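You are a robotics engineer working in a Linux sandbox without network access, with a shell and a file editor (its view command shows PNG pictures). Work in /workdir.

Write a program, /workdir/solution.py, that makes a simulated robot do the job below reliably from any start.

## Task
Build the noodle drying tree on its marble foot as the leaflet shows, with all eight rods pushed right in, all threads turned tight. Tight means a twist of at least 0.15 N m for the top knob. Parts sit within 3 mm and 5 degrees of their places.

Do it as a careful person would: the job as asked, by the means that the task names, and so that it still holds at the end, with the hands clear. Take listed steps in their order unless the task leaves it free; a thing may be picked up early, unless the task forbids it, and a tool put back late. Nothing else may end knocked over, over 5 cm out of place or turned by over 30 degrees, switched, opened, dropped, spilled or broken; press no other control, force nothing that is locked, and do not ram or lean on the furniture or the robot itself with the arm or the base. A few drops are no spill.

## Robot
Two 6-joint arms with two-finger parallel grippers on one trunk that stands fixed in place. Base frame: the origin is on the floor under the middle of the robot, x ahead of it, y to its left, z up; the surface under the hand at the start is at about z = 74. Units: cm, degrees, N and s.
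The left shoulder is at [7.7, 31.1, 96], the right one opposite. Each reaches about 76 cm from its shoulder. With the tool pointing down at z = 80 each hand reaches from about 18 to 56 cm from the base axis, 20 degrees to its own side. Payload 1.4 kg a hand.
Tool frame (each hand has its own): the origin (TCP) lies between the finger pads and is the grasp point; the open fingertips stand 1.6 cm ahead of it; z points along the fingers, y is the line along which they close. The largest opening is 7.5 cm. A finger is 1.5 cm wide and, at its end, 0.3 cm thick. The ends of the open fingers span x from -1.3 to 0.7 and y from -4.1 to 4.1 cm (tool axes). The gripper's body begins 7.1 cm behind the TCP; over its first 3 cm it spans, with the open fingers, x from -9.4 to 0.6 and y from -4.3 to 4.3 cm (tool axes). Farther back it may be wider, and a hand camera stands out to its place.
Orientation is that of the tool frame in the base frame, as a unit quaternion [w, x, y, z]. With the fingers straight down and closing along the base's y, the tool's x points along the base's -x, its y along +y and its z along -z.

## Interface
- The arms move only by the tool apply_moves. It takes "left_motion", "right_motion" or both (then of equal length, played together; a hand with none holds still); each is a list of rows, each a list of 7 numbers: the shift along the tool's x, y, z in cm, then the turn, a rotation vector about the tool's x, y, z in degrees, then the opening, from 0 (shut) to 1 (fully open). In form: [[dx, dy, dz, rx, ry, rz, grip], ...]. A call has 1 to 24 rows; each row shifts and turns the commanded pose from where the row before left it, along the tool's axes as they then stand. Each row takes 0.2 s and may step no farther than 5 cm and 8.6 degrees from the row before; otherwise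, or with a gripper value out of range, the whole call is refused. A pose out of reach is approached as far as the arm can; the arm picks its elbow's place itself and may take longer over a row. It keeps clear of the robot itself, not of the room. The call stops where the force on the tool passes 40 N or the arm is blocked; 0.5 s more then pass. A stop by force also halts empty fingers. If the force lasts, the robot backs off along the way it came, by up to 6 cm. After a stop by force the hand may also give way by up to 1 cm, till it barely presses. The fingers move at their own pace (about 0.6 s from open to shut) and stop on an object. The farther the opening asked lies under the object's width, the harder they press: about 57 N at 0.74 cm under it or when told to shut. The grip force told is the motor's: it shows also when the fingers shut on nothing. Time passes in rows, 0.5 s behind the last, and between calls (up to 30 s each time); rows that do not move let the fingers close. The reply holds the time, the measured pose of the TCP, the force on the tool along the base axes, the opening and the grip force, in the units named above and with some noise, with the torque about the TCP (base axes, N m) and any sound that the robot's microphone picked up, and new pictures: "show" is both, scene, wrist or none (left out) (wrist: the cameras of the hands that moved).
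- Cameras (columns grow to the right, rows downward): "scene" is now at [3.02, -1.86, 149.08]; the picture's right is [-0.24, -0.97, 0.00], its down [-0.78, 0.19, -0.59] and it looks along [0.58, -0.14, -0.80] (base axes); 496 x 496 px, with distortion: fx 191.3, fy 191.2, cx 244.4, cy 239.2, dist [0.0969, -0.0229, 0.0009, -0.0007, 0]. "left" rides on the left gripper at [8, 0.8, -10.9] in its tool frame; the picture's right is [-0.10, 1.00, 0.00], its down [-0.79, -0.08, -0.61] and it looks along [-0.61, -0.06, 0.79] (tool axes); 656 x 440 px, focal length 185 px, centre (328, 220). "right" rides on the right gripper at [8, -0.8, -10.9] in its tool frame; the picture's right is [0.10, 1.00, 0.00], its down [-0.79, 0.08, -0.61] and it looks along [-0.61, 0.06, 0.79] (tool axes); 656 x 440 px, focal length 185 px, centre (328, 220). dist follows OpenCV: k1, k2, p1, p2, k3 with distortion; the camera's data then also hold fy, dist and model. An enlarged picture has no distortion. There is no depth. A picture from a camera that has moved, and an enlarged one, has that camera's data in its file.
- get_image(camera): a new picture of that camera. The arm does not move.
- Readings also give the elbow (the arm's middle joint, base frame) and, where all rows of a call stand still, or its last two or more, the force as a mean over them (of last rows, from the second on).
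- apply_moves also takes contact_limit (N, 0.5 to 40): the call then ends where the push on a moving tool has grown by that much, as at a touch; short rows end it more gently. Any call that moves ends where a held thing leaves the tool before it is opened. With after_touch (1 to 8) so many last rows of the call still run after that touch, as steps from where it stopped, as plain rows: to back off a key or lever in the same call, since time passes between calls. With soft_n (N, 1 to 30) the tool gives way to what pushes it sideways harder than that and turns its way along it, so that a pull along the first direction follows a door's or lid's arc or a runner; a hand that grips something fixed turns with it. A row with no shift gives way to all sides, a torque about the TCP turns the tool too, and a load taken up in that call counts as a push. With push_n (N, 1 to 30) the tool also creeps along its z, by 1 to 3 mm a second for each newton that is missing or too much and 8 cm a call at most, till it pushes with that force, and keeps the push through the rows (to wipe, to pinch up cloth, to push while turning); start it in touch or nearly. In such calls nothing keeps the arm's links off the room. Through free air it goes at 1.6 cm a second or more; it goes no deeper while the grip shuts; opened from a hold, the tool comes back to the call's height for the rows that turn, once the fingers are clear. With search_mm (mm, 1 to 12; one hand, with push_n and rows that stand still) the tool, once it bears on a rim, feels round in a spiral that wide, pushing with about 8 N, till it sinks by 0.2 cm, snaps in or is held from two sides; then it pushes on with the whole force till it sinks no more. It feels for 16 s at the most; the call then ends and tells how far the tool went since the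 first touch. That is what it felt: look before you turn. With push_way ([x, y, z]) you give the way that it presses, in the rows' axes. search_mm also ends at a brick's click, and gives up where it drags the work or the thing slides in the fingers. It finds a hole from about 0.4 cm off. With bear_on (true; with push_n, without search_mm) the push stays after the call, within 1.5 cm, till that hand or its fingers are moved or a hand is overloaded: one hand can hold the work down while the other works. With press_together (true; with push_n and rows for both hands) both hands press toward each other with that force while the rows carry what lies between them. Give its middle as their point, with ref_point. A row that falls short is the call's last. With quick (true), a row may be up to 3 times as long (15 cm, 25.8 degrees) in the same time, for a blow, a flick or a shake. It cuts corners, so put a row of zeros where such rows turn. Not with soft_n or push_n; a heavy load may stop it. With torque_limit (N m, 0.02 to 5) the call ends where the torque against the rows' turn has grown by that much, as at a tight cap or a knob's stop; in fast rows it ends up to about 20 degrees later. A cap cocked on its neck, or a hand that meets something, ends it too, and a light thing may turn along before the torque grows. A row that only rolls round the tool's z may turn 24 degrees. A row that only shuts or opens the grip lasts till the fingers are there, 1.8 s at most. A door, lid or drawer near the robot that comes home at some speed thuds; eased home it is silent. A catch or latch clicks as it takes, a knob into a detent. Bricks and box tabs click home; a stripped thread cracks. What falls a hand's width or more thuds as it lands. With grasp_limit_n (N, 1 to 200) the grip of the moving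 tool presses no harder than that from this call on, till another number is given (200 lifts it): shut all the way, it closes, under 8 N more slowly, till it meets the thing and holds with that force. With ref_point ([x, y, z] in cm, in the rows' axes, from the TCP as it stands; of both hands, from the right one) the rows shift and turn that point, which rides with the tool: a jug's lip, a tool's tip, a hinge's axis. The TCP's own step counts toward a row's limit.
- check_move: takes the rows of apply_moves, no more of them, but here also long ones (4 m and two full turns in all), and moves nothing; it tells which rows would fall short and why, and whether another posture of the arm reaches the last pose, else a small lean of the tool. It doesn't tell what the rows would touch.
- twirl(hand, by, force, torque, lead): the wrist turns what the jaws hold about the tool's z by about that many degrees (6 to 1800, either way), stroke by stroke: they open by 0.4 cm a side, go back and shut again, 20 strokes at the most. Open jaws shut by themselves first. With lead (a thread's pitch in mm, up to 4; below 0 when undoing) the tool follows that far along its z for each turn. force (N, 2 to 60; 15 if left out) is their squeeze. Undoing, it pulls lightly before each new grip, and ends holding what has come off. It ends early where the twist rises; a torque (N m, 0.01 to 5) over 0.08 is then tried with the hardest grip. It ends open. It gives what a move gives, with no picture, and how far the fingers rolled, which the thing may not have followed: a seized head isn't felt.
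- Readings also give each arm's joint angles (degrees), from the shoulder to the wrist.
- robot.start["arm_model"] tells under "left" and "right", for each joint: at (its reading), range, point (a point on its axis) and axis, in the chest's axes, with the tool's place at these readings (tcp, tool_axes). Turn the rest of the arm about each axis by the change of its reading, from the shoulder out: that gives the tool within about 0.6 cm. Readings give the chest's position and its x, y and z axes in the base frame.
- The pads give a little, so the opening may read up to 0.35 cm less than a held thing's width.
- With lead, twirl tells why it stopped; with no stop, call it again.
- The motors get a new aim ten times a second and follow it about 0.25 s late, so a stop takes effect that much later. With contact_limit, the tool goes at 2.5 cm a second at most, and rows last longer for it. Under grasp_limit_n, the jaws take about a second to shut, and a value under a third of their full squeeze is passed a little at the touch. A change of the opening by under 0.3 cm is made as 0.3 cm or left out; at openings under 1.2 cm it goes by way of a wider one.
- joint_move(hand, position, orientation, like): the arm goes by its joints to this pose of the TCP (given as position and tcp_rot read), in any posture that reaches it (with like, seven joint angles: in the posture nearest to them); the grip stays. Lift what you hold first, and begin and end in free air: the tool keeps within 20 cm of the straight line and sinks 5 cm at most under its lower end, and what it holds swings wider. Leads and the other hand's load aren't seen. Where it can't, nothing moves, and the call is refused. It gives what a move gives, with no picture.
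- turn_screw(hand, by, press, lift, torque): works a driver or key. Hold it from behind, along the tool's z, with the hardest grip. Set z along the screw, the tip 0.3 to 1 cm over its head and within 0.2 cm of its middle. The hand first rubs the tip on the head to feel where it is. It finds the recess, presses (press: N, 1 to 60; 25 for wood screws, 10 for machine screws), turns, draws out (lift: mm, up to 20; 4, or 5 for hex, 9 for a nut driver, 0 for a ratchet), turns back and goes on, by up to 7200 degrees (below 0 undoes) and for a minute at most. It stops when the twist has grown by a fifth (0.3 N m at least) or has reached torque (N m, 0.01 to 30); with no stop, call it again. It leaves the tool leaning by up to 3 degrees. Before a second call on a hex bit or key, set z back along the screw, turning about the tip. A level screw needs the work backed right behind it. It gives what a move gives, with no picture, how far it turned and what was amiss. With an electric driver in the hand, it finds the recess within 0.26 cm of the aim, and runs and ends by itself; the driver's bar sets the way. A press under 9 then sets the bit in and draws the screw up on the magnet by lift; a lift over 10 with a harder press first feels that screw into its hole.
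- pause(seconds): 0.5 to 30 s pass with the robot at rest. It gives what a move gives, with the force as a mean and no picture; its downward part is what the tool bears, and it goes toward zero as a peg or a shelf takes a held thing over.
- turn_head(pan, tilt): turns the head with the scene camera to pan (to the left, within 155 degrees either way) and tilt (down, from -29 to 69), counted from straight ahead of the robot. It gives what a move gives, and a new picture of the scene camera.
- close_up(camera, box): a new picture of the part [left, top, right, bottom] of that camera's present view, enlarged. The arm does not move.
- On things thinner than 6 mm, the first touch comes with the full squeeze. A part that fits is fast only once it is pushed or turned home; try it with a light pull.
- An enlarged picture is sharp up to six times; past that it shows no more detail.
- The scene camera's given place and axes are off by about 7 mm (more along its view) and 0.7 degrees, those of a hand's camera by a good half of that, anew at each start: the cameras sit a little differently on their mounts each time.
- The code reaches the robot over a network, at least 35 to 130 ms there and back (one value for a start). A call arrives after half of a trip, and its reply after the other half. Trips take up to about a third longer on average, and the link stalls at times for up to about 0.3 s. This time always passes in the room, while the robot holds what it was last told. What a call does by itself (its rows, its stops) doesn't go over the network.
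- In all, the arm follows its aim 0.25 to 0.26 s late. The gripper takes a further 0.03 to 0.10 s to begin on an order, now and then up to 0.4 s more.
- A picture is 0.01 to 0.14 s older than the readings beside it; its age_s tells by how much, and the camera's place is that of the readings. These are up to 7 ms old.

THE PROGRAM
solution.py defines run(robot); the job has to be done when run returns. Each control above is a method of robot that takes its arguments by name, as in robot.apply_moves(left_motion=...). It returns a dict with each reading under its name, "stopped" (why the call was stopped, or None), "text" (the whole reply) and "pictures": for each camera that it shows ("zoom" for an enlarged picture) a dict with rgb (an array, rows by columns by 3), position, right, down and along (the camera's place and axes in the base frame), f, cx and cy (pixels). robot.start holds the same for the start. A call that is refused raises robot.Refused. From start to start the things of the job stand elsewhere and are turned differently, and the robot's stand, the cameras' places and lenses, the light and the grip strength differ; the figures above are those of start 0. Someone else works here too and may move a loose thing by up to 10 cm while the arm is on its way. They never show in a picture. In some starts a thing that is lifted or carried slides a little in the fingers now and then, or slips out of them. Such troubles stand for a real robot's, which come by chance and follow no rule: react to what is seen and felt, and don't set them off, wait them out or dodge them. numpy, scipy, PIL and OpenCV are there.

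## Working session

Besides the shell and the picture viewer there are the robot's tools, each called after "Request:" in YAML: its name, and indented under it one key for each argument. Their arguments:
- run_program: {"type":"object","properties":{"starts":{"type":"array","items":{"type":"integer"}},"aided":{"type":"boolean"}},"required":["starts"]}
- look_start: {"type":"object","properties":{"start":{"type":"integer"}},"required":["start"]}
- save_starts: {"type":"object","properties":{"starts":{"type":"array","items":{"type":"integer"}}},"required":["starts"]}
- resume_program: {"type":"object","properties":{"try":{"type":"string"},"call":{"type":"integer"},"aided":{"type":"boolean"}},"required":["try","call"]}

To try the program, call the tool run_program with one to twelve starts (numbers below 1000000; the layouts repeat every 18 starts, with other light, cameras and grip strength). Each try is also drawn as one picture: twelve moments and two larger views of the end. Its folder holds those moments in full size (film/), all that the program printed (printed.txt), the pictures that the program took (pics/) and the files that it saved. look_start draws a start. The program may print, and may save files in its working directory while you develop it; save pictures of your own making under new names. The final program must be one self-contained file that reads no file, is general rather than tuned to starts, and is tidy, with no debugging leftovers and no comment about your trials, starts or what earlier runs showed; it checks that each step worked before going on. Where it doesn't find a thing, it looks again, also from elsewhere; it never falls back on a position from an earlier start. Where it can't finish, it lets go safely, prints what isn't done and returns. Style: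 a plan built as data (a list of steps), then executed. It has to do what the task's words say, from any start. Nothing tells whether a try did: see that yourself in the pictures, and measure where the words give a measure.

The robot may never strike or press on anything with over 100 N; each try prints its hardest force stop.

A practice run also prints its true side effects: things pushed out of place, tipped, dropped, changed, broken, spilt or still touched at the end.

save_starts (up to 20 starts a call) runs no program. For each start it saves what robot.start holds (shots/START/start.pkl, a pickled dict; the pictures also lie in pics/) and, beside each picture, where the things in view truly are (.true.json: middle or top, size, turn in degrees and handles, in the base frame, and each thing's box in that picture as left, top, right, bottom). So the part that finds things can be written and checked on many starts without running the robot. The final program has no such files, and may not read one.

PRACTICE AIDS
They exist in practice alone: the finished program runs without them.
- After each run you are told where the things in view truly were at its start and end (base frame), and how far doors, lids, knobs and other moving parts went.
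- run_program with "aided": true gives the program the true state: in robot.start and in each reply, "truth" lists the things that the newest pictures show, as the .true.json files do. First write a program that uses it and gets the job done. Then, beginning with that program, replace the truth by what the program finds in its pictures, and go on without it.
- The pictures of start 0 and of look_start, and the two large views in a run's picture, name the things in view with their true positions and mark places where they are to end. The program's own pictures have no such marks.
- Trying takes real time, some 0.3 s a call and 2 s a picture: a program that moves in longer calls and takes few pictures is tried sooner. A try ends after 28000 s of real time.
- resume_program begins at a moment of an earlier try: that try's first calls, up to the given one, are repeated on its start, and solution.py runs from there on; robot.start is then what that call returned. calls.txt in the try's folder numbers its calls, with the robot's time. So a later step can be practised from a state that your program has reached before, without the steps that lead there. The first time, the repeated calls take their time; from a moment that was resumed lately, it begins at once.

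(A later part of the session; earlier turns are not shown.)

```bash
cd /workdir; cat src/g_arm.py src/h_cell.py
```

```text
# ---------------------------------------------------------------- moving an arm

BASE_PLAY = 0.1
CATCH_UP = 1.0    # degrees by which a joint's error can change in the time of a row
STIFFNESS = np.array([80, 80, 80, 10, 10, 10.0])
FRICTION = np.array([0.07, 0.33, 0.14, 0.15, 0.17, 0.27])


class Trouble(Exception):
    """A step did not work out."""


class Missing(Trouble):
    """A thing is nowhere to be found, or cannot be reached."""


class Lost(Trouble):
    """A part is not where it was believed to be."""

    def __init__(self, name, text):
        super().__init__(text)
        self.name = name


class Slipped(Lost):
    """A part has left the fingers."""


class Arm:
    """One arm, moved by true tool poses; it makes up for its joints' friction and give."""

    def __init__(self, cell, hand):
        self.cell, self.hand, self.belief = cell, hand, cell.belief
        self.camera = hand + ' camera'
        self.opening, self.play, self.held = 1.0, 0.0, None
        self.drift, self.bias = np.zeros(6), np.zeros(6)
        self.motors = self.command = None

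    def read(self, reply):
        w, *xyz = reply[self.hand + '_tcp_rot']
        self.reading = pose(reply[self.hand + '_position'], Rotation.from_quat([*xyz, w]).as_matrix())
        self.gap = reply[self.hand + '_finger_gap']
        self.force, self.torque = (np.array(reply[self.hand + key]) for key in ('_wrist_force', '_ft_torque'))
        motors = joints_for(self.hand, self.reading)
        if self.command is None:
            self.command = self.reading
        else:
            self.play = float(np.clip(self.play - (motors - self.motors)[0], -BASE_PLAY, BASE_PLAY))
        self.motors = motors
        self.belief.moved(self.hand, motors + np.eye(6)[0] * self.play)

    @property
    def tool(self):
        return self.belief[self.hand]

    @property
    def joints(self):
        return joints_for(self.hand, self.tool)

    @property
    def grip(self):
        """Where the held thing is in the tool frame."""
        return self.belief.values[self.held]

    def body(self):
        load = (kind_of(self.held), self.grip) if self.held else None
        return Body(self.hand, max(self.gap, self.opening * OPEN), load)

    def spare(self, T):
        """Degrees that the joints and their readings have to spare with the tool truly at T."""
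        joints = joints_for(self.hand, T)
        if slack(joints) < 0:
            return slack(joints)
        motors = self.belief.rough_motors(self.hand, T, joints)
        return min(slack(joints), slack(motors), (2 * motors[2] - joints[2] - 22) / 2)

    def give(self, T, load, point):
        """How far the joints give way when the tool exerts a force and a torque at a point."""
        rates = jacobian(self.hand, joints_for(self.hand, T), apply(T, point))
        return np.degrees(rates.T @ np.r_[load, 0, 0, 0][:6] / STIFFNESS)

    def commands(self, poses, load=(0, 0, 0), point=(0, 0, 0)):
        """The commands under which the tool goes through these poses while it exerts a load."""
        commands, belief, last = [], self.belief, self.belief.motors[self.hand]
        for T in poses:
            q = belief.motors_for(self.hand, T)
            self.drift = np.clip(self.drift + (q - last) / 0.12, -1, 1)
            lead = self.bias + (FRICTION + np.eye(6)[0] * BASE_PLAY) * self.drift + self.give(T, load, point)
            change = np.abs(belief.joint_errors(self.hand, q) - belief.joint_errors(self.hand, last)).max()
            commands.extend(links(self.hand, np.linspace(last, q, 2 + int(change / CATCH_UP))[1:] + lead)[-1])
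            last = q
        return commands

    def rows(self, commands, step=3.5, degrees=8.0):
        """Rows that lead the command through these poses, on straight lines between them."""
        rows = []
        for goal in commands:
            d = offset(goal, self.command)
            count = int(max(norm(d[:3]) / step, norm(d[3:]) / degrees)) + 1
            for mark in [nudged(self.command, d * (k + 1) / count) for k in range(count)]:
                change = inv(self.command) @ mark
                row = np.round([*change[:3, 3], *rotvec(change)], 2)    # as the robot rounds it
                self.command = self.command @ pose(row[:3], rot(row[3:]))
                rows.append([*map(float, row), self.opening])
        return rows

    def drive(self, commands, step=3.5, degrees=8.0, **options):
        """Send the command through some poses; tell whether it got to the last."""
        rows = self.rows(commands, step, degrees)
        for k in range(0, len(rows), 24):
            reply = self.cell.call('apply_moves', **{self.hand + '_motion': rows[k:k + 24]}, **options)
            if cut_short := bool(reply['stopped'] or 'out of reach' in reply['text']):
                self.stay(reply)
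                break
        if self.held and not self.grips(self.held):
            name = self.release(None)
            raise Slipped(name, f'the {name} slipped out of the fingers')
        return not cut_short

    def stay(self, reply):
        """After a call that was cut short, make the pose that it ended at the commanded one."""
        self.command, self.bias = self.reading, np.zeros(6)
        position, orientation, like = (list(reply[self.hand + key]) for key in ('_position', '_tcp_rot', '_joint angles'))
        with contextlib.suppress(self.cell.robot.Refused):
            self.cell.call('joint_move', hand=self.hand, position=position, orientation=orientation, like=like)

    def grips(self, name):
        return self.gap > HOLDING[kind_of(name)].width - 0.6

    def release(self, parent):
        """Note that the held part now goes with something else."""
        name, self.held = self.held, None
        self.belief.attach(name, parent)
        return name

    def move(self, *poses, load=(0, 0, 0), point=(0, 0, 0), **options):
        return self.drive(self.commands(poses, load, point), **options)

    def glide(self, T, step=1.5, **options):
        """Go to T on a straight line."""
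        start, d = self.tool, offset(T, self.tool)
        count = int(max(norm(d[:3]) / step, norm(d[3:]) / 6)) + 1
        return self.move(*(nudged(start, d * (k + 1) / count) for k in range(count)), **options)

    def learn(self, T):
        """In free air, what a move to T fell short by is added to the next ones."""
        short = self.belief.motors_for(self.hand, T) - self.belief.motors[self.hand]
        self.bias = np.clip(self.bias + 0.4 * short, -2, 2)

    def settle(self, T, point=(0, 0, 0), within=0.1, tries=4):
        """In free air, bring a point of the tool to where T puts it."""
        for _ in range(tries):
            d = offset(T @ pose(point), self.tool @ pose(point))
            if norm(d[:3]) < within and norm(d[3:]) < 0.4 + 3 * within:
                break
            self.glide(T)
            self.learn(T)

    def set_gap(self, gap, **options):
        self.opening = float(np.clip(gap / OPEN, 0, 1))
        return self.drive([self.command], **options)

    def way_to(self, T):
        """Tool poses on a way to T that keeps clear of everything known."""
        start, goal = self.joints, joints_for(self.hand, T)
        errors = np.array([start - self.motors, goal - self.belief.motors_for(self.hand, T)])
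        way = route(self.body(), start, goal, self.cell.room(self), errors)
        if way is None:
            raise Trouble(f'no free way for the {self.hand} arm')
        poses = [self.tool]
        for a, b in zip(way, way[1:]):
            fine = [links(self.hand, q)[-1] for q in joint_steps(a, b, 1.0)]
            for this, following in zip(fine, fine[1:] + [None]):
                d = offset(following, poses[-1]) if following is not None else np.full(6, np.inf)
                if norm(d[:3]) > 3.3 or norm(d[3:]) > 7.5:
                    poses.append(this)
        return poses[1:]

    def travel(self, T):
        for _ in range(3):
            self.move(*self.way_to(T), step=4.5, degrees=8.5)
            if norm(offset(T, self.tool)[:3]) < 2.5 and norm(offset(T, self.tool)[3:]) < 8:
                return self.learn(T)
        raise Trouble(f'the {self.hand} arm was held up')
# ---------------------------------------------------------------- the robot and its cameras

SHARP_ZOOM = 6


def stated_camera(picture):
    return frame(picture['position'], picture['along'], np.array(picture['right'], float))


class Cell:
    """The robot together with what it knows of the things around it."""

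    def __init__(self, robot):
        self.robot, self.belief = robot, Belief()
        self.arms = {hand: Arm(self, hand) for hand in SIDE}
        self.found, self.unsure, self.furniture, self.table = [], set(), TRUNK, None
        self.tried = {}    # for each part, the grasps with which it has been taken or missed
        self.lenses = {name + ' camera': picture for name, picture in robot.start['pictures'].items()}
        self.belief.head = stated_camera(self.lenses['scene camera'])
        for arm in self.arms.values():
            arm.read(robot.start)
        self.gains = {camera: self.white_balance(camera) for camera in self.lenses}

    def call(self, control, **arguments):
        reply = getattr(self.robot, control)(**arguments)
        if 'left_position' in reply:
            for arm in self.arms.values():
                arm.read(reply)
        return reply

    def other(self, arm):
        return next(a for a in self.arms.values() if a is not arm)

    def enter(self, name, T, cov):
        if name not in self.found:
            self.found.append(name)
        self.belief.put(name, T, cov)

    def forget(self, name):
        if name in self.found:
            self.found.remove(name)
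            self.belief.attach(name, None)

    def knows(self, name):
        return name is None or name in SIDE or (name in self.found and self.knows(self.belief.parents[name]))

    @property
    def things(self):
        return [name for name in self.found if self.knows(name)]

    def room(self, arm=None, moved=None):
        """All that an arm may run into; without an arm, all that stands on the table.

        moved gives other poses to suppose for some things, or None to suppose them gone.
        """
        poses = {name: self.belief[name] for name in self.things if self.belief.parents[name] not in SIDE}
        poses = {name: T for name, T in (poses | (moved or {})).items() if T is not None}
        points = [apply(T, part_points(kind_of(name))) for name, T in poses.items()]
        if arm:
            points.append(self.other(arm).body().points(self.other(arm).joints))
        slabs = [(T @ top, halves) for name, T in poses.items() for top, halves in shape_of(name).slabs]
        return Room(np.vstack([self.furniture, *points]), slabs)

    def screens(self, camera, skip=()):
        """What may hide a thing from a camera, and by how much to widen it."""
        screens = [(shape_of(name), self.belief[name], -0.3 if 'board' in name else 0.08)
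                   for name in self.things if name not in skip]
        for arm in self.arms.values():
            if arm.hand not in skip:
                screens.append((gripper_shape(round(arm.gap, 1)), arm.tool, 0.12 if arm.camera == camera else 0.4))
        return screens + [(PLATE, np.eye(4), 0.2)]

    def pixels(self, camera, points):
        """Where points show in a camera's plain picture, and that picture's size."""
        lens = self.lenses[camera]
        view, (k1, k2) = View(lens, self.belief[camera]), lens.get('dist', (0, 0))[:2]
        pixels = view.project(points) - view.centre
        r2 = np.minimum(((pixels / view.f) ** 2).sum(axis=1, keepdims=True), 2.5)
        return view.centre + pixels * (1 + k1 * r2 + k2 * r2 ** 2), view.size

    def white_balance(self, camera):
        """The gains that give the table top, the greenest thing ahead, its own colour in a camera."""
        pixels, size = self.pixels(camera, grid(np.arange(20, 70.0), np.arange(-55, 50.0), [TABLE]))
        columns, rows = pixels[within(pixels, 0, size - 1, 0)].astype(int).T
        colours = cv2.blur(self.lenses[camera]['rgb'], (3, 3))[rows, columns] + 0.5
        colours = colours[within(colours[:, 1:2], 80, 252, 0)]
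        if len(colours) < 200:
            return 1.0
        greenness = colours[:, 1] / colours[:, ::2].max(axis=1)
        gains = TABLE_COLOUR / np.median(colours[greenness > 0.94 * np.percentile(greenness, 85)], axis=0)
        gains /= gains.min()
        return gains if gains.max() < 1.35 else 1.0

    def zoom(self, camera, low, high):
        box = [int(round(v)) for v in (*low, *high)]
        picture = self.call('close_up', camera=camera.split()[0], box=box)['pictures']['zoom']
        return View(picture, self.belief[camera], camera, self.gains[camera])

    def snap(self, camera, points, margin=1.0):
        """An enlarged picture that takes in these points and a margin around them."""
        pixels, size = self.pixels(camera, points)
        border = margin * self.lenses[camera]['f'] / cdist(points, [self.belief[camera][:3, 3]]).min()
        low, high = np.clip([pixels.min(axis=0) - border, pixels.max(axis=0) + border], 0, size)
        half = size * np.clip(((high - low) / size).max(), 1 / SHARP_ZOOM, 1) / 2
        middle = np.clip((low + high) / 2, half, size - half)
        return self.zoom(camera, middle - half, middle + half)

    def prepare(self, view, name):
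        """Bring a picture's camera, and what may hide a thing in it, up to date."""
        view.camera, view.screens = self.belief[view.name] @ view.bend, self.screens(view.name, [name])

    def measure(self, view, name, near=None, least=0.4):
        """Fit a thing in a picture just taken and, if it is there, take that in.

        near is a pose with its doubt to start from, where the belief is too vague for that.
        """
        prior, cov = near or (self.belief[name], 2 * self.belief.doubt(name, view.name) + doubt(0.02, 0.1))
        self.prepare(view, name)
        fit = locate(view, shape_of(name), prior, cov)
        self.note(view, name, fit, prior)
        if fit.support < least or fit.count < 12:
            return False
        noise = self.sight_noise(view, name, fit.pose)
        self.belief.relate(name, view.name, unbiased(fit, prior, cov).pose, fit.information, noise)
        return True

    def measure_others(self, view, name):
        """Take in whatever else lies on the table and shows well in a picture of a thing."""
        for other in self.things:
            if other not in (name, 'leaflet') and self.belief.parents[other] is None:
                self.prepare(view, other)
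                points = view.visible(shape_of(other), self.belief[other])[0]
                if len(points) > (20 if other in STANDING else 90):
                    self.measure(view, other, least=0.65)

    @staticmethod
    def sight_noise(view, name, T):
        """What a fit can be off by because the drawn shape is not quite the real one."""
        seen = apply(T, view.visible(shape_of(name), T)[0])
        middle, size = seen.mean(axis=0), norm(np.ptp(seen, axis=0))
        sight = middle - view.camera[:3, 3]
        carry = lever(T[:3, 3] - middle)
        noise = doubt((0.012, 0.012, 0.012 + 0.04 * norm(sight) / size), 0.05 + 1.2 / size, frame(middle, sight))
        return carry @ noise @ carry.T

    def look(self, camera, *names, points=None, margin=1.5, least=0.4):
        """Take one picture of some things, or of these points of them; tell which were there."""
        if points is None:
            points = np.vstack([apply(self.belief[name], shape_of(name).corners()) for name in names])
        view = self.snap(camera, points, margin)
        return [name for name in names if self.measure(view, name, least=least)]

    def calibrate_hand(self, arm):
        """Find how a hand's camera sits on its mount from where the open fingers show."""
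        tips = np.array([(0.6, y, z) for y in (-5.5, 5.5) for z in (-3.5, 1.6)])
        view, tool = self.snap(arm.camera, apply(arm.tool, tips)), arm.tool
        cov = self.belief.doubt(arm.hand, arm.camera)
        fit = locate(view, gripper_shape(round(arm.gap, 1)), tool, cov)
        if fit.support > 0.6:
            noise = doubt((0.04, 0.01, 0.06), 0.3, tool)
            self.belief.relate(arm.hand, arm.camera, unbiased(fit, tool, cov).pose, fit.information, noise)
        return fit.support > 0.6

    def note_search(self, plan, sharp, name, mark, T):
        pass

    def note(self, view, name, fit, prior):
        pass
```

```bash
cd /workdir; cat src/f_plan.py src/c_parts.py; cat dev/e_dbg.py dev/e_common.py dev/head.py
```

```text
# ---------------------------------------------------------------- room for the arms

ARM_SOLIDS = [(1, block((-4.5, 4.5), (-5.5, 5.5), (0, 31))), (2, block((-4, 28), (-4.5, 4.5), (0.5, 10.5))),
              (3, block((-4, 11), (-4.5, 4.5), (-4, 7.5)))]
CAMERA_SOLIDS = [block((6.6, 10), (-2.2, 2.2), (-14, -10.6)), block((-2, 7), (-1.4, 1.4), (-13, -11.8))]


def surface_points(solids, spacing=1.0):
    """Points along the lines between each solid's corners."""
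    points = []
    for solid in solids:
        for a, b in itertools.combinations(solid.points, 2):
            points.append(np.linspace(a, b, 2 + int(norm(b - a) / spacing)))
    points = np.vstack(points)
    return points[np.unique((points / (0.7 * spacing)).round(), axis=0, return_index=True)[1]]


def grid(xs, ys, zs):
    return np.stack(np.meshgrid(xs, ys, zs), axis=-1).reshape(-1, 3)


# The plate under the arms and the head's mast, with the margin that the arms keep from them.
TRUNK = np.vstack([grid([16.9], np.arange(-44, 44.1, 0.5), [78.7, 82.3, 86.0]),
                   grid(np.arange(-6, 16, 2.0), np.arange(-44, 45, 2.0), [86.0]),
                   grid([-1.5], [-3.0, 0, 3.0], np.arange(88, 150, 2.0))])
LINK_RADIUS = 5.0
WAY_LOW, WAY_HIGH = JOINT_LOW + (4, 4, 43, 4, 14, 4), JOINT_HIGH - (4, 4, 6, 4, 14, 4)


@functools.cache
def part_points(kind):
    if kind == 'leaflet':
        a, b, _, d = SHAPES[kind].solids[0].points[:4]
        return a + grid(np.linspace(0, 1, 22), np.linspace(0, 1, 30), [0])[:, :2] @ [b - a, d - a]
    return surface_points(SHAPES[kind].solids[1 if 'board' in kind else 0:], 1.5 if kind == 'foot' else 0.6)


@dataclass
class Room:
    """What an arm has to keep clear of: points, and slabs given as (pose of the top, half sizes)."""
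    points: np.ndarray
    slabs: list

    def height(self, points):
        """For each row of points, how far the nearest is from the table and the slabs."""
        least = points[..., 2] - TABLE
        for top, halves in self.slabs:
            local = apply(inv(top), points)
            beside = (np.abs(local[..., :2]) - halves).max(axis=-1)
            least = np.minimum(least, np.maximum(local[..., 2], beside))
        return least.min(axis=-1)

    def drop(self, points):
        """How far some points may sink till one rests on the table or well inside a slab."""
        least = points[:, 2].min() - TABLE
        for top, halves in self.slabs:
            local = apply(inv(top), points)
            over = np.all(np.abs(local[:, :2]) + 0.8 * (min(halves) > 3) < halves, axis=1)
            least = local[over, 2].min(initial=least)
        return least


class Body:
    """An arm with its hand at one opening and what it holds, as convex pieces.

    The fingers' distances count so many times as much as those of the rest.
    """

    def __init__(self, hand, gap, load=None, fingers=1.0):
        *tips, palm, wrist = gripper_shape(round(gap, 1)).solids
        if load is not None:
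            kind, grip = load
            tips.append(Convex(apply(grip, SHAPES[kind].corners())))
        self.hand = hand
        self.groups = [(6, tips, fingers), (6, [palm, wrist] + CAMERA_SOLIDS, 1.0)]
        self.groups += [(link, [solid], 1.0) for link, solid in ARM_SOLIDS]
        self.corners = [np.vstack([solid.points for solid in solids]) for _, solids, _ in self.groups]

    def clearances(self, postures, room, enough=4.0):
        frames, least = links(self.hand, np.asarray(postures)), np.full(len(postures), enough)
        for (link, solids, weight), corners in zip(self.groups, self.corners):
            axes, places = frames[link][:, :3, :3], frames[link][:, :3, 3]
            if link == 6:
                world = corners @ axes.transpose(0, 2, 1) + places[:, None]
                least = np.minimum(least, weight * room.height(world))
                for a, b in (frames[0][:, :3, 3] - 10 * Z, frames[0][:, :3, 3]), (frames[1][:, :3, 3], frames[2][:, :3, 3]):
                    least = np.minimum(least, from_segments(world, a, b) - LINK_RADIUS)
            low, high = corners.min(axis=0), corners.max(axis=0)
            middles, radius = axes @ (low + high) / 2 + places, norm(high - low) / 2 + enough
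            points = room.points[within(room.points, middles.min(axis=0), middles.max(axis=0), radius)]
            rows, columns = np.nonzero(cdist(middles, points) < radius)
            local = np.einsum('ki,kij->kj', points[columns] - places[rows], axes[rows])
            for solid in solids:
                near = within(local, solid.low, solid.high, enough / weight)
                np.minimum.at(least, rows[near], weight * solid.distance(local[near]))
        return least

    def clearance(self, q, room):
        return float(self.clearances([q], room)[0])

    def points(self, q):
        frames = links(self.hand, q)
        return np.vstack([apply(frames[link], surface_points(solids, 2.0)) for link, solids, _ in self.groups])


def within(points, low, high, margin):
    return np.all((points > low - margin) & (points < high + margin), axis=1)


def from_segments(points, a, b):
    """For each row of points, how far the nearest is from that row's segment."""
    points, run = points - a[:, None], (b - a)[:, None]
    share = np.clip((points * run).sum(axis=-1, keepdims=True) / (run ** 2).sum(axis=-1, keepdims=True), 0, 1)
    return np.linalg.norm(points - share * run, axis=-1).min(axis=1)


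def joint_steps(a, b, degrees):
    travel = np.abs(b - a) @ (1.6, 1.4, 1.2, 0.8, 0.7, 0.5)
    return np.linspace(a, b, 2 + int(travel / degrees))[1:]


def route(body, start, goal, room, errors):
    """Corners of a free way in joint space, as wide of everything as may be; or None.

    errors are rows of degrees by which the joints may be off their readings on the way.
    """
    ends = np.array([start, goal])
    low = np.maximum(ends.min(axis=0) - (25, 35, 35, 45, 45, 60), WAY_LOW + errors.max(axis=0, initial=0))
    high = np.minimum(ends.max(axis=0) + (25, 15, 25, 35, 45, 60), WAY_HIGH + errors.min(axis=0, initial=0))
    at_ends = body.clearances(ends, room) - 0.15

    def free(margin, a, b):
        postures = joint_steps(a, b, 2.5)
        needed = np.minimum((at_ends + 0.02 * margin * cdist(postures, ends, 'cityblock')).min(axis=1), margin)
        return all((body.clearances(postures[k::4], room, margin) >= needed[k::4]).all()
                   for k in (3, 1, 0, 2) if k < len(postures))

    for margin, tries in ((2.5, 250), (1.6, 500), (0.9, 1500)):
        way = grown_way(body.hand, start, goal, low, np.maximum(low, high), functools.partial(free, margin), tries)
        if way is not None:
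            return straightened(way, functools.partial(free, margin))
    return None


def grown_way(hand, start, goal, low, high, free, tries):
    """Grow trees of free steps from both ends till they meet; lifts and retreats are tried first."""
    if free(start, goal):
        return [start, goal]
    rng = np.random.default_rng(1)
    trees = [[[start]], [[goal]]]
    for k in range(tries):
        own, other = trees[k % 2], trees[1 - k % 2]
        if k < 8 or k % 6 < 2:
            branch = own[rng.integers(len(own))]
            T = links(hand, branch[-1])[-1]
            away = rng.uniform(0, 8) * Z - rng.uniform(0, 6) * T[:3, 2] + rng.normal(0, min(k / 10, 3), 3)
            q = np.clip(joints_for(hand, pose(away) @ T), low, high)
        else:
            target = rng.uniform(low, high)
            branch = min(own, key=lambda way: norm(way[-1] - target))
            q = branch[-1] + (target - branch[-1]) * min(1, rng.uniform(8, 45) / norm(target - branch[-1]))
        if free(branch[-1], q):
            own.append(branch + [q])
            meeting = min(other, key=lambda way: norm(way[-1] - q))
            if free(q, meeting[-1]):
                way = own[-1] + meeting[::-1]
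                return way[::-1] if k % 2 else way
    return None


def straightened(way, free):
    for _ in range(3):
        way = [way[0]] + [q for a, b in zip(way, way[1:]) for q in ((a + b) / 2, b)]
        kept, k = [way[0]], 0
        while k < len(way) - 1:
            k = next(j for j in range(len(way) - 1, k, -1) if j == k + 1 or free(way[k], way[j]))
            kept.append(way[k])
        way = kept
    return way
# ---------------------------------------------------------------- the parts and the hand

TABLE = 74.0
FOOT_HEIGHT, POST_HOLE_DEPTH, STICK_HOLE_DEPTH = 3.2, 2.4, 2.2
STICK_HOLE = (5.0, -5.0)
SHOULDER, POST_TOP, POST_LENGTH = 15.2, 23.7, 24.9
HUB_HEIGHT, SPACER_HEIGHT, KNOB_HEIGHT = 2.6, 3.4, 3.4
ROD_LENGTH, HUB_RADIUS = 14.0, 3.0
RACK = [frame((-ROD_LENGTH / 2, 3.4 * (k - 3.5), 1.3), X, Z) for k in range(8)]


def foot_shape():
    """Origin in the middle of the top face."""
    shape = Shape(0.3).prism(square(15), -FOOT_HEIGHT, 0)
    shape.walls(square(15), square(2.48), -FOOT_HEIGHT, 0).slab(0, 0, (7.5, 7.5), 0)
    shape.slab(0, 0, (1.24, 1.24), 0).slab(*STICK_HOLE, (0.55, 0.55), 0)
    shape.spacing = 0.12
    shape.prism(square(2.48), -POST_HOLE_DEPTH, 0, (False, True), hollow=True)
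    return shape.prism(square(1.09, STICK_HOLE), -STICK_HOLE_DEPTH, 0, (False, True), hollow=True)


def stick_shape():
    """Origin at the blue end."""
    shape = Shape(0.12).tower([(0.69, 0), (1, 0.3), (1, 14)]).prism(square(1), 11, 11, (True, False))
    shape.core = Shape().solid(square(0.8), 0, 11).solids
    return shape


def post_shape():
    """Origin at the thick end."""
    profile = [(2, 0), (2.4, 0.3), (2.4, SHOULDER), (1.6, SHOULDER), (1.6, POST_TOP - 0.3), (1.2, POST_TOP)]
    return Shape(0.15).tower(profile).lathe([(0.36, POST_TOP), (0.36, POST_LENGTH)], rims=(1,))


def hub_shape(hole_turn):
    """Origin in the middle of the underside; the rods' holes face along x and y."""
    outline = np.array([apply(turn(Z, 90 * k), (3, y, 0))[:2] for k in range(4) for y in (-1.8, 1.8)])
    hole = square(1.66, degrees=hole_turn)
    shape = Shape(0.15).prism(outline, 0, HUB_HEIGHT).prism(hole, 0, HUB_HEIGHT, hollow=True)
    for k in range(4):
        mouth = frame(level(90 * k) * 3 + Z * HUB_HEIGHT / 2, level(90 * k))
        shape.ring(mouth, 0.52, [(0, 1), (0, -1)])
    return shape.walls(outline, hole, 0, HUB_HEIGHT)


def spacer_shape():
    shape = Shape(0.1).prism(square(2.57), 0, SPACER_HEIGHT)
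    shape.prism(square(1.67), 0, SPACER_HEIGHT, hollow=True)
    return shape.walls(square(2.57), square(1.67), 0, SPACER_HEIGHT)


def knob_shape():
    profile = [(1.39, 0), (1.39, 1.3), (1.69, 2.0), (1.59, 2.8), (0.89, KNOB_HEIGHT)]
    return Shape(0.08).lathe(profile, rims=(0, 4))


def rod_shape():
    profile = [(0.37, 0), (0.5, 0.15), (0.5, ROD_LENGTH - 0.15), (0.37, ROD_LENGTH)]
    return Shape(0.2).lathe(profile, rims=(0, 3))


def board_shape(length, width, bars):
    """Origin in the middle of the top face; bars run along y, given as (x, y, length, height)."""
    outline = square(1) * (length, width)
    shape = Shape(0.5).prism(outline, -1, 0).solid(outline, -1, 0).slab(0, 0, (length / 2, width / 2), 0)
    shape.core = shape.solids[:1]
    for x, y, span, height in bars:
        shape.solid(square(1) * (0.85, span) + (x, y), 0, height).slab(x, y, (0.42, span / 2), min(height, 0.8))
    return shape


def leaflet_shape(width=42.0, back=0.42):
    """Origin in the middle of the lower edge; it leans back along x. Only its lowest strip is drawn."""
    def sheet(height):
        return np.array([(0, -1, 0), (back, -1, 1), (back, 1, 1), (0, 1, 0)]) * (height, width / 2, height)

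    shape, front, strip = Shape(0.4, bare=True), np.array([-1, 0, back]), sheet(5)
    for k in (0, 2, 3):
        shape.edge(strip[k], strip[(k + 1) % 4], front, -front)
    shape.core, shape.solids = ([Convex(np.vstack([sheet(h), sheet(h) + 0.3 * X]))] for h in (5, 27))
    return shape


SHAPES = {'post board': board_shape(29, 26, [(-6.1, 4.5, 3, 0.8), (2.9, 4.5, 3, 0.8), (6.7, 10, 4, 0.4)]),
          'rod board': board_shape(19, 28, [(x, 0, 26.4, 1.25) for x in (-5, 5)]),
          'leaflet': leaflet_shape(), 'foot': foot_shape(), 'stick': stick_shape(), 'post': post_shape(),
          'dark hub': hub_shape(0), 'spacer': spacer_shape(), 'red hub': hub_shape(45),
          'knob': knob_shape(), 'rod': rod_shape()}


def kind_of(name):
    return name.rstrip(' 0123456789')


def shape_of(name):
    return SHAPES[kind_of(name)]


PLATE = Shape().solid(square(1) * (24.7, 87) + (3.65, 0), 79, 85.3)
OPEN = 7.5
FINGER_SECTIONS = [(1.6, -0.6, 0, 0.3), (0.9, -1.0, 0, 0.4), (-1.1, -2.8, 0.05, 0.75),
                   (-4.0, -5.6, 0.2, 1.95), (-6.5, -9.4, 0.3, 2.9)]
FINGER_EDGES = [((0.58, 0.33, 1.2), (0.59, 0.70, -0.9)), ((0.63, 1.03, -1.9), (0.64, 2.16, -4.6)),
                ((-0.95, -0.04, 0.9), (-4.15, 0.16, -2.6)), ((0.58, 0.04, 1.6), (0.58, 0.18, 1.6))]


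@functools.cache
def gripper_shape(gap):
    """The gripper in the tool frame: the fingers' outlines and all that blocks a view."""
    shape = Shape(0.12, bare=True)
    for side in (-1, 1):
        for a, b in np.add(FINGER_EDGES, (0, gap / 2, 0)) * (1, side, 1):
            shape.edge(a, b, X - Z, Z - X)
        for pair in zip(FINGER_SECTIONS, FINGER_SECTIONS[1:]):
            shape.solids.append(Convex([(x, side * (gap / 2 + y), z) for z, back, *ys in pair
                                        for x in (back, 0.65) for y in ys]))
    half = max(4.3, gap / 2 + 2.9)
    shape.solids.append(block((-9.4, 0.65), (-half, half), (-9.8, -6.3)))
    shape.solids.append(block((-7.4, -1.4), (-3, 3), (-22, -9.8)))
    return shape
import pickle,traceback,time,os,builtins
np.set_printoptions(precision=2,suppress=True,linewidth=200)
_n=[0];BASE=[0]
def CN(cell): return BASE[0]+len(getattr(cell.robot,'log',[0]))-1
def _dots(im,view,sh,T,c):
    for u in view.project(apply(T,view.visible(sh,T)[0])):
        cv2.circle(im,tuple(np.round(u*16).astype(int).tolist()),12,c,-1,cv2.LINE_AA,4)
def _shot(self,view):
    if not hasattr(view,'saved'):
        view.saved=1;SHOTS.append(dict(call=getattr(view,'call',None),cam=view.name,camera=view.camera,poses={n:self.belief[n] for n in self.things+list(SIDE)},gaps={h:a.gap for h,a in self.arms.items()}))
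def _note(self,view,name,fit,prior):
    _n[0]+=1
    im=view.rgb.copy();sh=shape_of(name)
    _dots(im,view,sh,prior,(255,0,255));_dots(im,view,sh,fit.pose,(0,255,255))
    cv2.putText(im,f'{_n[0]} {name} {fit.support:.2f} c{CN(self)}',(5,20),0,.6,(255,255,0),2)
    if view.size[0]<700: cv2.imwrite(f'fit_{_n[0]:03d}.jpg',im[...,::-1],[1,85])
    _shot(self,view)
    LOG(f'  fit{_n[0]} c{CN(self)} {view.name[:5]} {name} sup {fit.support:.2f} n {fit.count} d',offset(fit.pose,prior))
def _note_search(self,plan,sharp,name,mark,T):
    _n[0]+=1;view=sharp or plan;im=view.rgb.copy();_shot(self,view)
    if T is not None: _dots(im,view,shape_of(name),T,(0,255,255))
    cv2.putText(im,f'{_n[0]} SEARCH {name} {mark:.2f} c{CN(self)}',(5,20),0,.6,(255,255,0),2)
    if sharp or CN(self)>40 or name=='spacer': cv2.imwrite(f'fit_{_n[0]:03d}.jpg',im[...,::-1],[1,85])
    LOG(f' search{_n[0]} c{CN(self)} {view.name[:5]} {name} mark {mark:.2f}',*(() if T is None else (apply(T,shape_of(name).middle),'tilt',round(angle(T[:3,2],Z)))))
SHOTS=[]
Cell.note=_note;Cell.note_search=_note_search
_log=open('dbg.txt','w')
def LOG(*a): builtins.print(*a,file=_log,flush=True)
def print(*a):
    import sys
    if sys.exc_info()[1] is not None and not isinstance(sys.exc_info()[1],Trouble): traceback.print_exc(file=_log)
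    LOG('>>',*a);builtins.print(*a)
def extra(r): return [l for l in r['text'].split('\n') if not l.startswith(('left_','right_','time','chest','head','left joints','right joints'))]
_call=Cell.call
def _logged(self,control,**kw):
    r=_call(self,control,**kw);self.last=r if 'time' in r else getattr(self,'last',None)
    if control not in('close_up','get_image','turn_head','pause') and (extra(r) or r['stopped']): LOG(f'  ! c{CN(self)}',r['stopped'],extra(r))
    return r
Cell.call=_logged
_zoom=Cell.zoom
def _z(self,*a):
    v=_zoom(self,*a);v.call=CN(self);return v
Cell.zoom=_z
def show(arm,tag,*more):
    r=arm.cell.last
    LOG(f'c{CN(arm.cell)} t{r["time"]:.0f} cpu{time.process_time():.0f}',tag,arm.hand,'p',arm.tool[:3,3],'F',arm.force,'gap',arm.gap,*more)
def checkpoint(c,tag):
    st=dict(call=CN(c),belief=vars(c.belief),arms={h:{k:v for k,v in vars(a).items() if k not in('cell','belief')} for h,a in c.arms.items()},
        cell={k:v for k,v in vars(c).items() if k not in('robot','belief','arms','last','table')},table=c.table.points if c.table else None)
    pickle.dump(st,open(f'ck_{CN(c)}.pkl','wb'));LOG('== checkpoint',tag,'call',CN(c))
def restore(robot,path):
    st=pickle.load(open(path,'rb'));c=Cell.__new__(Cell);vars(c).update(st['cell']);c.robot=robot;c.table=Convex(st['table'])
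    c.belief=Belief();vars(c.belief).update(st['belief']);c.arms={h:Arm(c,h) for h in SIDE}
    for h,a in c.arms.items(): vars(a).update(st['arms'][h])
    if not hasattr(c,'gains'): c.gains={k:c.white_balance(k) if 0 else 1.0 for k in c.lenses}
    BASE[0]=st['call'];c.last=robot.start;return c
def miss(f): return offset(inv(f.seat)@f.belief[f.name],np.eye(4))
def _after(owner,name,g):
    old=owner[name] if isinstance(owner,dict) else getattr(owner,name)
    def new(*a,**k):
        r=old(*a,**k);g(r,*a,**k);return r
    owner.__setitem__(name,new) if isinstance(owner,dict) else setattr(owner,name,new)
def _before(owner,name,g):
    old=owner[name] if isinstance(owner,dict) else getattr(owner,name)
    def new(*a,**k):
        g(*a,**k);return old(*a,**k)
    owner.__setitem__(name,new) if isinstance(owner,dict) else setattr(owner,name,new)
_G=globals()
_after(Fitting,'push',lambda r,f,p,force:show(f.arm,f' push {force:.1f} n{len(p)}',miss(f)))
_after(Fitting,'line_up',lambda r,f:show(f.arm,'lined',miss(f),'doubt',np.sqrt(np.diag(f.belief.doubt(f.name,f.step.base)))))
_after(Fitting,'check',lambda r,f,*a:show(f.arm,'CHECK '+f.name,miss(f),'doubt',np.sqrt(np.diag(f.belief.doubt(f.name,f.step.base)))[:3]))
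_after(Screwing,'twist',lambda r,f:LOG(f'   tw c{CN(f.cell)} {r:.2f} at {f.stroke_angle():.0f} grip',f.cell.last[f.arm.hand+'_finger_force'],'knob in tool',(inv(f.arm.tool)@f.seat@shift(z=2.1+f._h))[:3,3]))
_before(Screwing,'stroke',lambda f,h,*a:setattr(f,'_h',max(h,0)))
_after(Screwing,'stroke',lambda r,f,h,angles,sq,en:LOG(f'stroke c{CN(f.cell)} h {h:.2f} {angles[0]:.0f}..{f.stroke_angle():.0f}/{angles[-1]:.0f} sq {sq} twist {r:.2f}'))
_before(_G,'take',lambda c,ch:LOG(f'TAKE c{CN(c)} cpu{time.process_time():.0f}',ch.name,ch.arm.hand,f'cost {ch.cost:.2f}',ch.grasp[:3,3],'skew',ch.skew,'lean',round(angle(ch.grasp[:3,2],-Z)*np.sign(ch.grasp[0,2]))))
_after(_G,'take',lambda r,c,ch:show(ch.arm,'taken',offset(ch.arm.grip,inv(ch.grasp))))
_before(_G,'set_down',lambda c,ch:LOG('SET DOWN',ch.name,ch.place[:3,3],ch.place[:3,2],ch.skew))
_before(Fitting,'run',lambda f:f.name or checkpoint(f.cell,f.step.part+' '+str([k for k,s in enumerate(f.step.seats) if s is f.place])))
_after(Rechecking,'amiss',lambda r,f:LOG('REVIEW',f.name,f.step.base,round(heading(f.seat[:3,2])),f.seen,miss(f),'doubt',np.sqrt(np.diag(f.belief.doubt(f.name,f.step.base)))[:3],r))
_after(Rechecking,'measure_with',lambda r,f,a:LOG('  rv',a.hand,f.name,f'{f.height():.2f}',f'cos {abs(unit(apply(f.seat,7*Z)-f.belief[a.camera][:3,3])@f.seat[:3,2]):.2f}'))
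_before(Review,'carry_out',lambda s,c:checkpoint(c,'review'))
_after(Fitting,'push_again',lambda r,f:LOG('PUSHED AGAIN',f.name,f.arm.hand))
def go_on(cell,first,last=9):
    try:
        for step in PLAN[first:last]: step.carry_out(cell);print('Done:',step.text)
    except Trouble as t: print('Stopped',t)
    stand_clear(cell)
_run=run
def main(robot): _run(robot)
def run(robot):
    robot=Rec(robot)
    try: main(robot)
    except Exception: traceback.print_exc(file=_log);_log.flush();builtins.print('CRASH')
    robot.save();pickle.dump(SHOTS,open('shots.pkl','wb'))
import pickle
class Rec:
    def __init__(s,r): s.r=r; s.start=r.start; s.Refused=r.Refused; s.log=[('start',{},s.strip(r.start))]
    def strip(s,d):
        d=dict(d); d['pictures']={c:{k:v for k,v in p.items() if k!='rgb'} for c,p in d.get('pictures',{}).items()}; return d
    def __getattr__(s,n):
        def f(**kw):
            o=getattr(s.r,n)(**kw); s.log.append((n,kw,s.strip(o))); return o
        return f
    def save(s): pickle.dump(s.log,open('log.pkl','wb'))
import contextlib
import functools
import itertools
from dataclasses import dataclass, field

import cv2
import numpy as np
from scipy.optimize import least_squares
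from scipy.spatial import ConvexHull, KDTree
from scipy.spatial.distance import cdist
from scipy.spatial.transform import Rotation
```

```bash
cd /workdir; head -20 dev/sur.py; cat dev/mock3.py | head -70; cat dev/mk.sh dev/lg.sh dev/judge.py; ls runs/036_start24/ck_*; cat src/d_kin.py
```

```text
"""offline: the survey of a run, with the present src"""
import sys,os,glob,pickle,json
import numpy as np
from PIL import Image
src=open('/workdir/dev/head.py').read()+''.join(open(f).read() for f in sorted(glob.glob('/workdir/src/*.py')))
exec(compile(src,'sol','exec'))
np.set_printoptions(precision=2,suppress=True,linewidth=200)
GAIN=np.ones(3)
def rd(f): return np.clip(np.array(Image.open(f).convert('RGB'))*GAIN,0,255).astype(np.uint8)
def load_survey(run_dir):
    log=pickle.load(open(run_dir+'/log.pkl','rb'));start=log[0][2]
    for c,p in start['pictures'].items(): p['rgb']=rd(f'{run_dir}/pics/000_{c}.png')
    class R: pass
    R.start=start;cell=Cell(R);views=[]
    files=sorted(glob.glob(run_dir+'/pics/*_zoom.png'),key=lambda f:int(os.path.basename(f).split('_')[0]))
    for n,k,d in log[1:]:
        if n=='close_up' and k['camera']=='scene':
            views.append(View(dict(d['pictures']['zoom'],rgb=rd(files.pop(0))),cell.belief['scene camera'],'scene camera',cell.gains['scene camera']))
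        elif views: break
        elif 'left_position' in d:
"""mock from the true layout: mock3.py K [K..]; env ERR_L / ERR_R = wrist offsets"""
exec(open('/workdir/dev/mock.py').read().rsplit("if __name__",1)[0])
N={'foot':'marble foot','post':'noodle post','stick':'lifting stick','spacer':'hub spacer','knob':'top knob'}
def seen(run,call):
    S=[s for s in pickle.load(open(run+'/shots.pkl','rb')) if (s['call'] or 1e9)<=call];return S[-1]['poses']
def world(K,P):
    m=Mock(K);c=Cell(m);c.table=Convex(np.array([(x,y,z) for x in (10,95) for y in (-75,70) for z in (0,150)]))
    for n,T in P.items():
        if n not in SIDE: c.enter(n,T,doubt(.1,.3))
    for a in c.arms.values(): a.glide(shift(z=max(0, 96 - a.tool[2, 3])) @ a.tool);rest(a)
    return c
def play(cell,steps=PLAN):
    try:
        lay_out(cell,PLAN[:6]);print('laid out')
        for st in steps: st.carry_out(cell)
        print('ALL DONE')
    except Trouble as t: print('STOPPED',t)
    except Exception: traceback.print_exc()
    m=cell.robot;print('time',round(m.t),'pics',m.pics,'calls',m.n,'cpu',round(time.process_time()))
if __name__=='__main__':
    run=sys.argv[1];K=int(run.split('start')[1]);play(world(K,seen(run,int(sys.argv[2]))))
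#!/bin/bash
# usage: mk.sh main.py  -> solution.py = head + src + main
cd /workdir
( cat dev/head.py; for f in src/*.py; do echo; echo; cat $f; done; echo; cat "$@" ) > solution.py
python3 -m py_compile solution.py
#!/bin/bash
# short log of a run
grep -v "^  fit\|^ search\| push \|checkpoint\| taken \|^   tw \|Done" /workdir/runs/$1*/dbg.txt | awk '/^stroke/{n++; if($NF>0.06) print; next}{print}' | sed 's/ doubt.*//; s/ F \[[^]]*\]//; s/ cpu[0-9]*//; s/ gap [0-9.]*//; s/ p \[[^]]*\]//; s/  */ /g' | awk '/lined/{l++; next} /^TAKE/{printf "%s",$0; l=0; t=1; next} /CHECK/{print " L" l, $1,$2,$(NF-6),$(NF-5),$(NF-4),$(NF-3),$(NF-2),$(NF-1),$NF; next}{print}' | cut -c1-${2:-170}
import sys,re,numpy as np
for line in sys.stdin:
    T=[(n.strip(),np.array(eval(p)),float(t)) for n,p,t in re.findall(r'([a-z ]+) middle (\[[^]]*\]), turned (-?[\d.]+)',line)]
    if not T: continue
    D={n:(p,t) for n,p,t in T};f,ft=D['marble foot'];w=lambda a,m:(a+m/2)%m-m/2
    out=[f"{n[:6]} z{D[n][0][2]} xy{np.linalg.norm(D[n][0][:2]-f[:2]):.1f}" for n in('noodle post','dark hub','hub spacer','red hub','top knob') if n in D]
    print('; '.join(out))
    s=D['lifting stick'][0]-f;a=np.radians(ft);print('  stick',np.round([s[0]*np.cos(a)+s[1]*np.sin(a),-s[0]*np.sin(a)+s[1]*np.cos(a)],2),D['lifting stick'][0][2])
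    c=D['noodle post'][0]
    print('  rods',' '.join(f"z{p[2]} r{np.linalg.norm((p-c)[:2]):.2f} t{w(t-ft-45*(p[2]>94),90):+.0f} |" for n,p,t in sorted(T,key=lambda x:x[1][2]) if n=='drying rod'))
runs/036_start24/ck_124.pkl
runs/036_start24/ck_157.pkl
runs/036_start24/ck_187.pkl
runs/036_start24/ck_237.pkl
runs/036_start24/ck_410.pkl
runs/036_start24/ck_42.pkl
runs/036_start24/ck_442.pkl
runs/036_start24/ck_473.pkl
runs/036_start24/ck_505.pkl
runs/036_start24/ck_534.pkl
runs/036_start24/ck_585.pkl
runs/036_start24/ck_618.pkl
runs/036_start24/ck_652.pkl
runs/036_start24/ck_91.pkl
# ---------------------------------------------------------------- the arms' kinematics

SIDE = {'left': 1, 'right': -1}
UPPER_ARM, FOREARM, WRIST, HAND = 26.4, (24.5, 6.0), 7.4, (16.63, 4.4)
JOINT_LOW = np.array([-148, -88, 2, -88, 2, -118.0])
JOINT_HIGH = np.array([173, 118, 175, 88, 178, 118.0])
STRAIGHT = np.degrees(np.arctan2(FOREARM[1], FOREARM[0]))    # the elbow's reading with the arm stretched
FOLDING = np.array([0, -0.5, 1, -0.5, 0, 0])                 # how the joints go as the arm draws in
TOOL_AXES = np.array([[0, 0, 1], [0, 1, 0], [-1, 0, 0.0]])
DOWN = np.diag([-1.0, 1.0, -1.0])


def arm_base(hand):
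    return np.array([6.0, 30.0 * SIDE[hand], 96.0])


def joint_axes(hand):
    side = SIDE[hand]
    return np.array([-side * Z, Y, Y, Y, side * Z, -side * X])


@functools.cache
def joint_terms(hand):
    """Each joint's transform, as the terms that go with 1, the angle's sine and its versine."""
    terms = np.zeros((3, 6, 4, 4))
    places = [arm_base(hand), (2, 0, 0), (0, 0, UPPER_ARM), (FOREARM[0], 0, FOREARM[1]), WRIST * X, 0 * X]
    for k, (place, axis) in enumerate(zip(places, joint_axes(hand))):
        cross = np.cross(np.eye(3), axis)
        terms[0, k], terms[1, k, :3, :3], terms[2, k, :3, :3] = pose(place), cross, cross @ cross
    return terms


def links(hand, q):
    """The frames after each of the six joints, and the tool's; q may hold rows of postures."""
    angles = np.radians(q - np.array([0, 0, 90, 0, 90, 0]))[..., None, None]
    fixed, sine, versine = joint_terms(hand)
    steps = np.moveaxis(fixed + np.sin(angles) * sine + (1 - np.cos(angles)) * versine, -3, 0)
    return list(itertools.accumulate([*steps, pose((HAND[0], 0, -HAND[1]), TOOL_AXES)], np.matmul))


def joints_for(hand, T):
    """Joint angles that put the tool at T; beyond the arm's length the elbow's goes negative."""
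    side = SIDE[hand]
    wrist = apply(T, (-HAND[1], 0, -HAND[0])) - arm_base(hand)
    swing = heading(wrist)
    axes = rot(-swing * Z) @ T[:3, :3] @ TOOL_AXES.T
    pitch = wrap(np.degrees(np.arctan2(-axes[2, 0], axes[0, 0])) - 45) + 45
    yaw = np.degrees(np.arcsin(np.clip(axes[1, 0], -1, 1)))
    roll = np.degrees(np.arctan2(-axes[1, 2], axes[1, 1]))
    out = np.hypot(wrist[0], wrist[1]) - 2 - WRIST * np.cos(np.radians(pitch))
    up = wrist[2] + WRIST * np.sin(np.radians(pitch))
    span, fore = np.hypot(out, up), np.hypot(*FOREARM)
    bend = np.arccos(np.clip((span ** 2 - UPPER_ARM ** 2 - fore ** 2) / (2 * UPPER_ARM * fore), -1, 1))
    shoulder = np.degrees(np.arctan2(out, up) - np.arctan2(fore * np.sin(bend),
                                                           UPPER_ARM + fore * np.cos(bend)))
    elbow = STRAIGHT + np.degrees(bend) - 20 * max(0.0, span - UPPER_ARM - fore)
    return np.array([-side * swing, shoulder, elbow, pitch - shoulder - elbow + 90,
                     90 + side * yaw, -side * roll])


def slack(q):
    """Degrees that the joints have to spare; elbow and wrist are to stay bent."""
    return float(min((q - JOINT_LOW).min(), (JOINT_HIGH - q).min(), (q[2] - 28) / 2,
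                     q[4] - 12, 168 - q[4]))


def aimed(p, bearing=0.0, pitch=0.0, roll=0.0):
    """Tool pose at p: fingers down, raised by pitch toward the bearing, then rolled."""
    return pose(p, rot(Z * bearing) @ rot(-Y * pitch) @ DOWN @ rot(Z * roll))


def jacobian(hand, q, point):
    """Motion of a point that rides with the tool, in metres and radians, per radian of each joint."""
    frames = np.array(links(hand, q)[:6])
    axes = np.einsum('kij,kj->ki', frames[:, :3, :3], joint_axes(hand))
    return np.hstack([np.cross(axes, point - frames[:, :3, 3]) / 100, axes]).T
```

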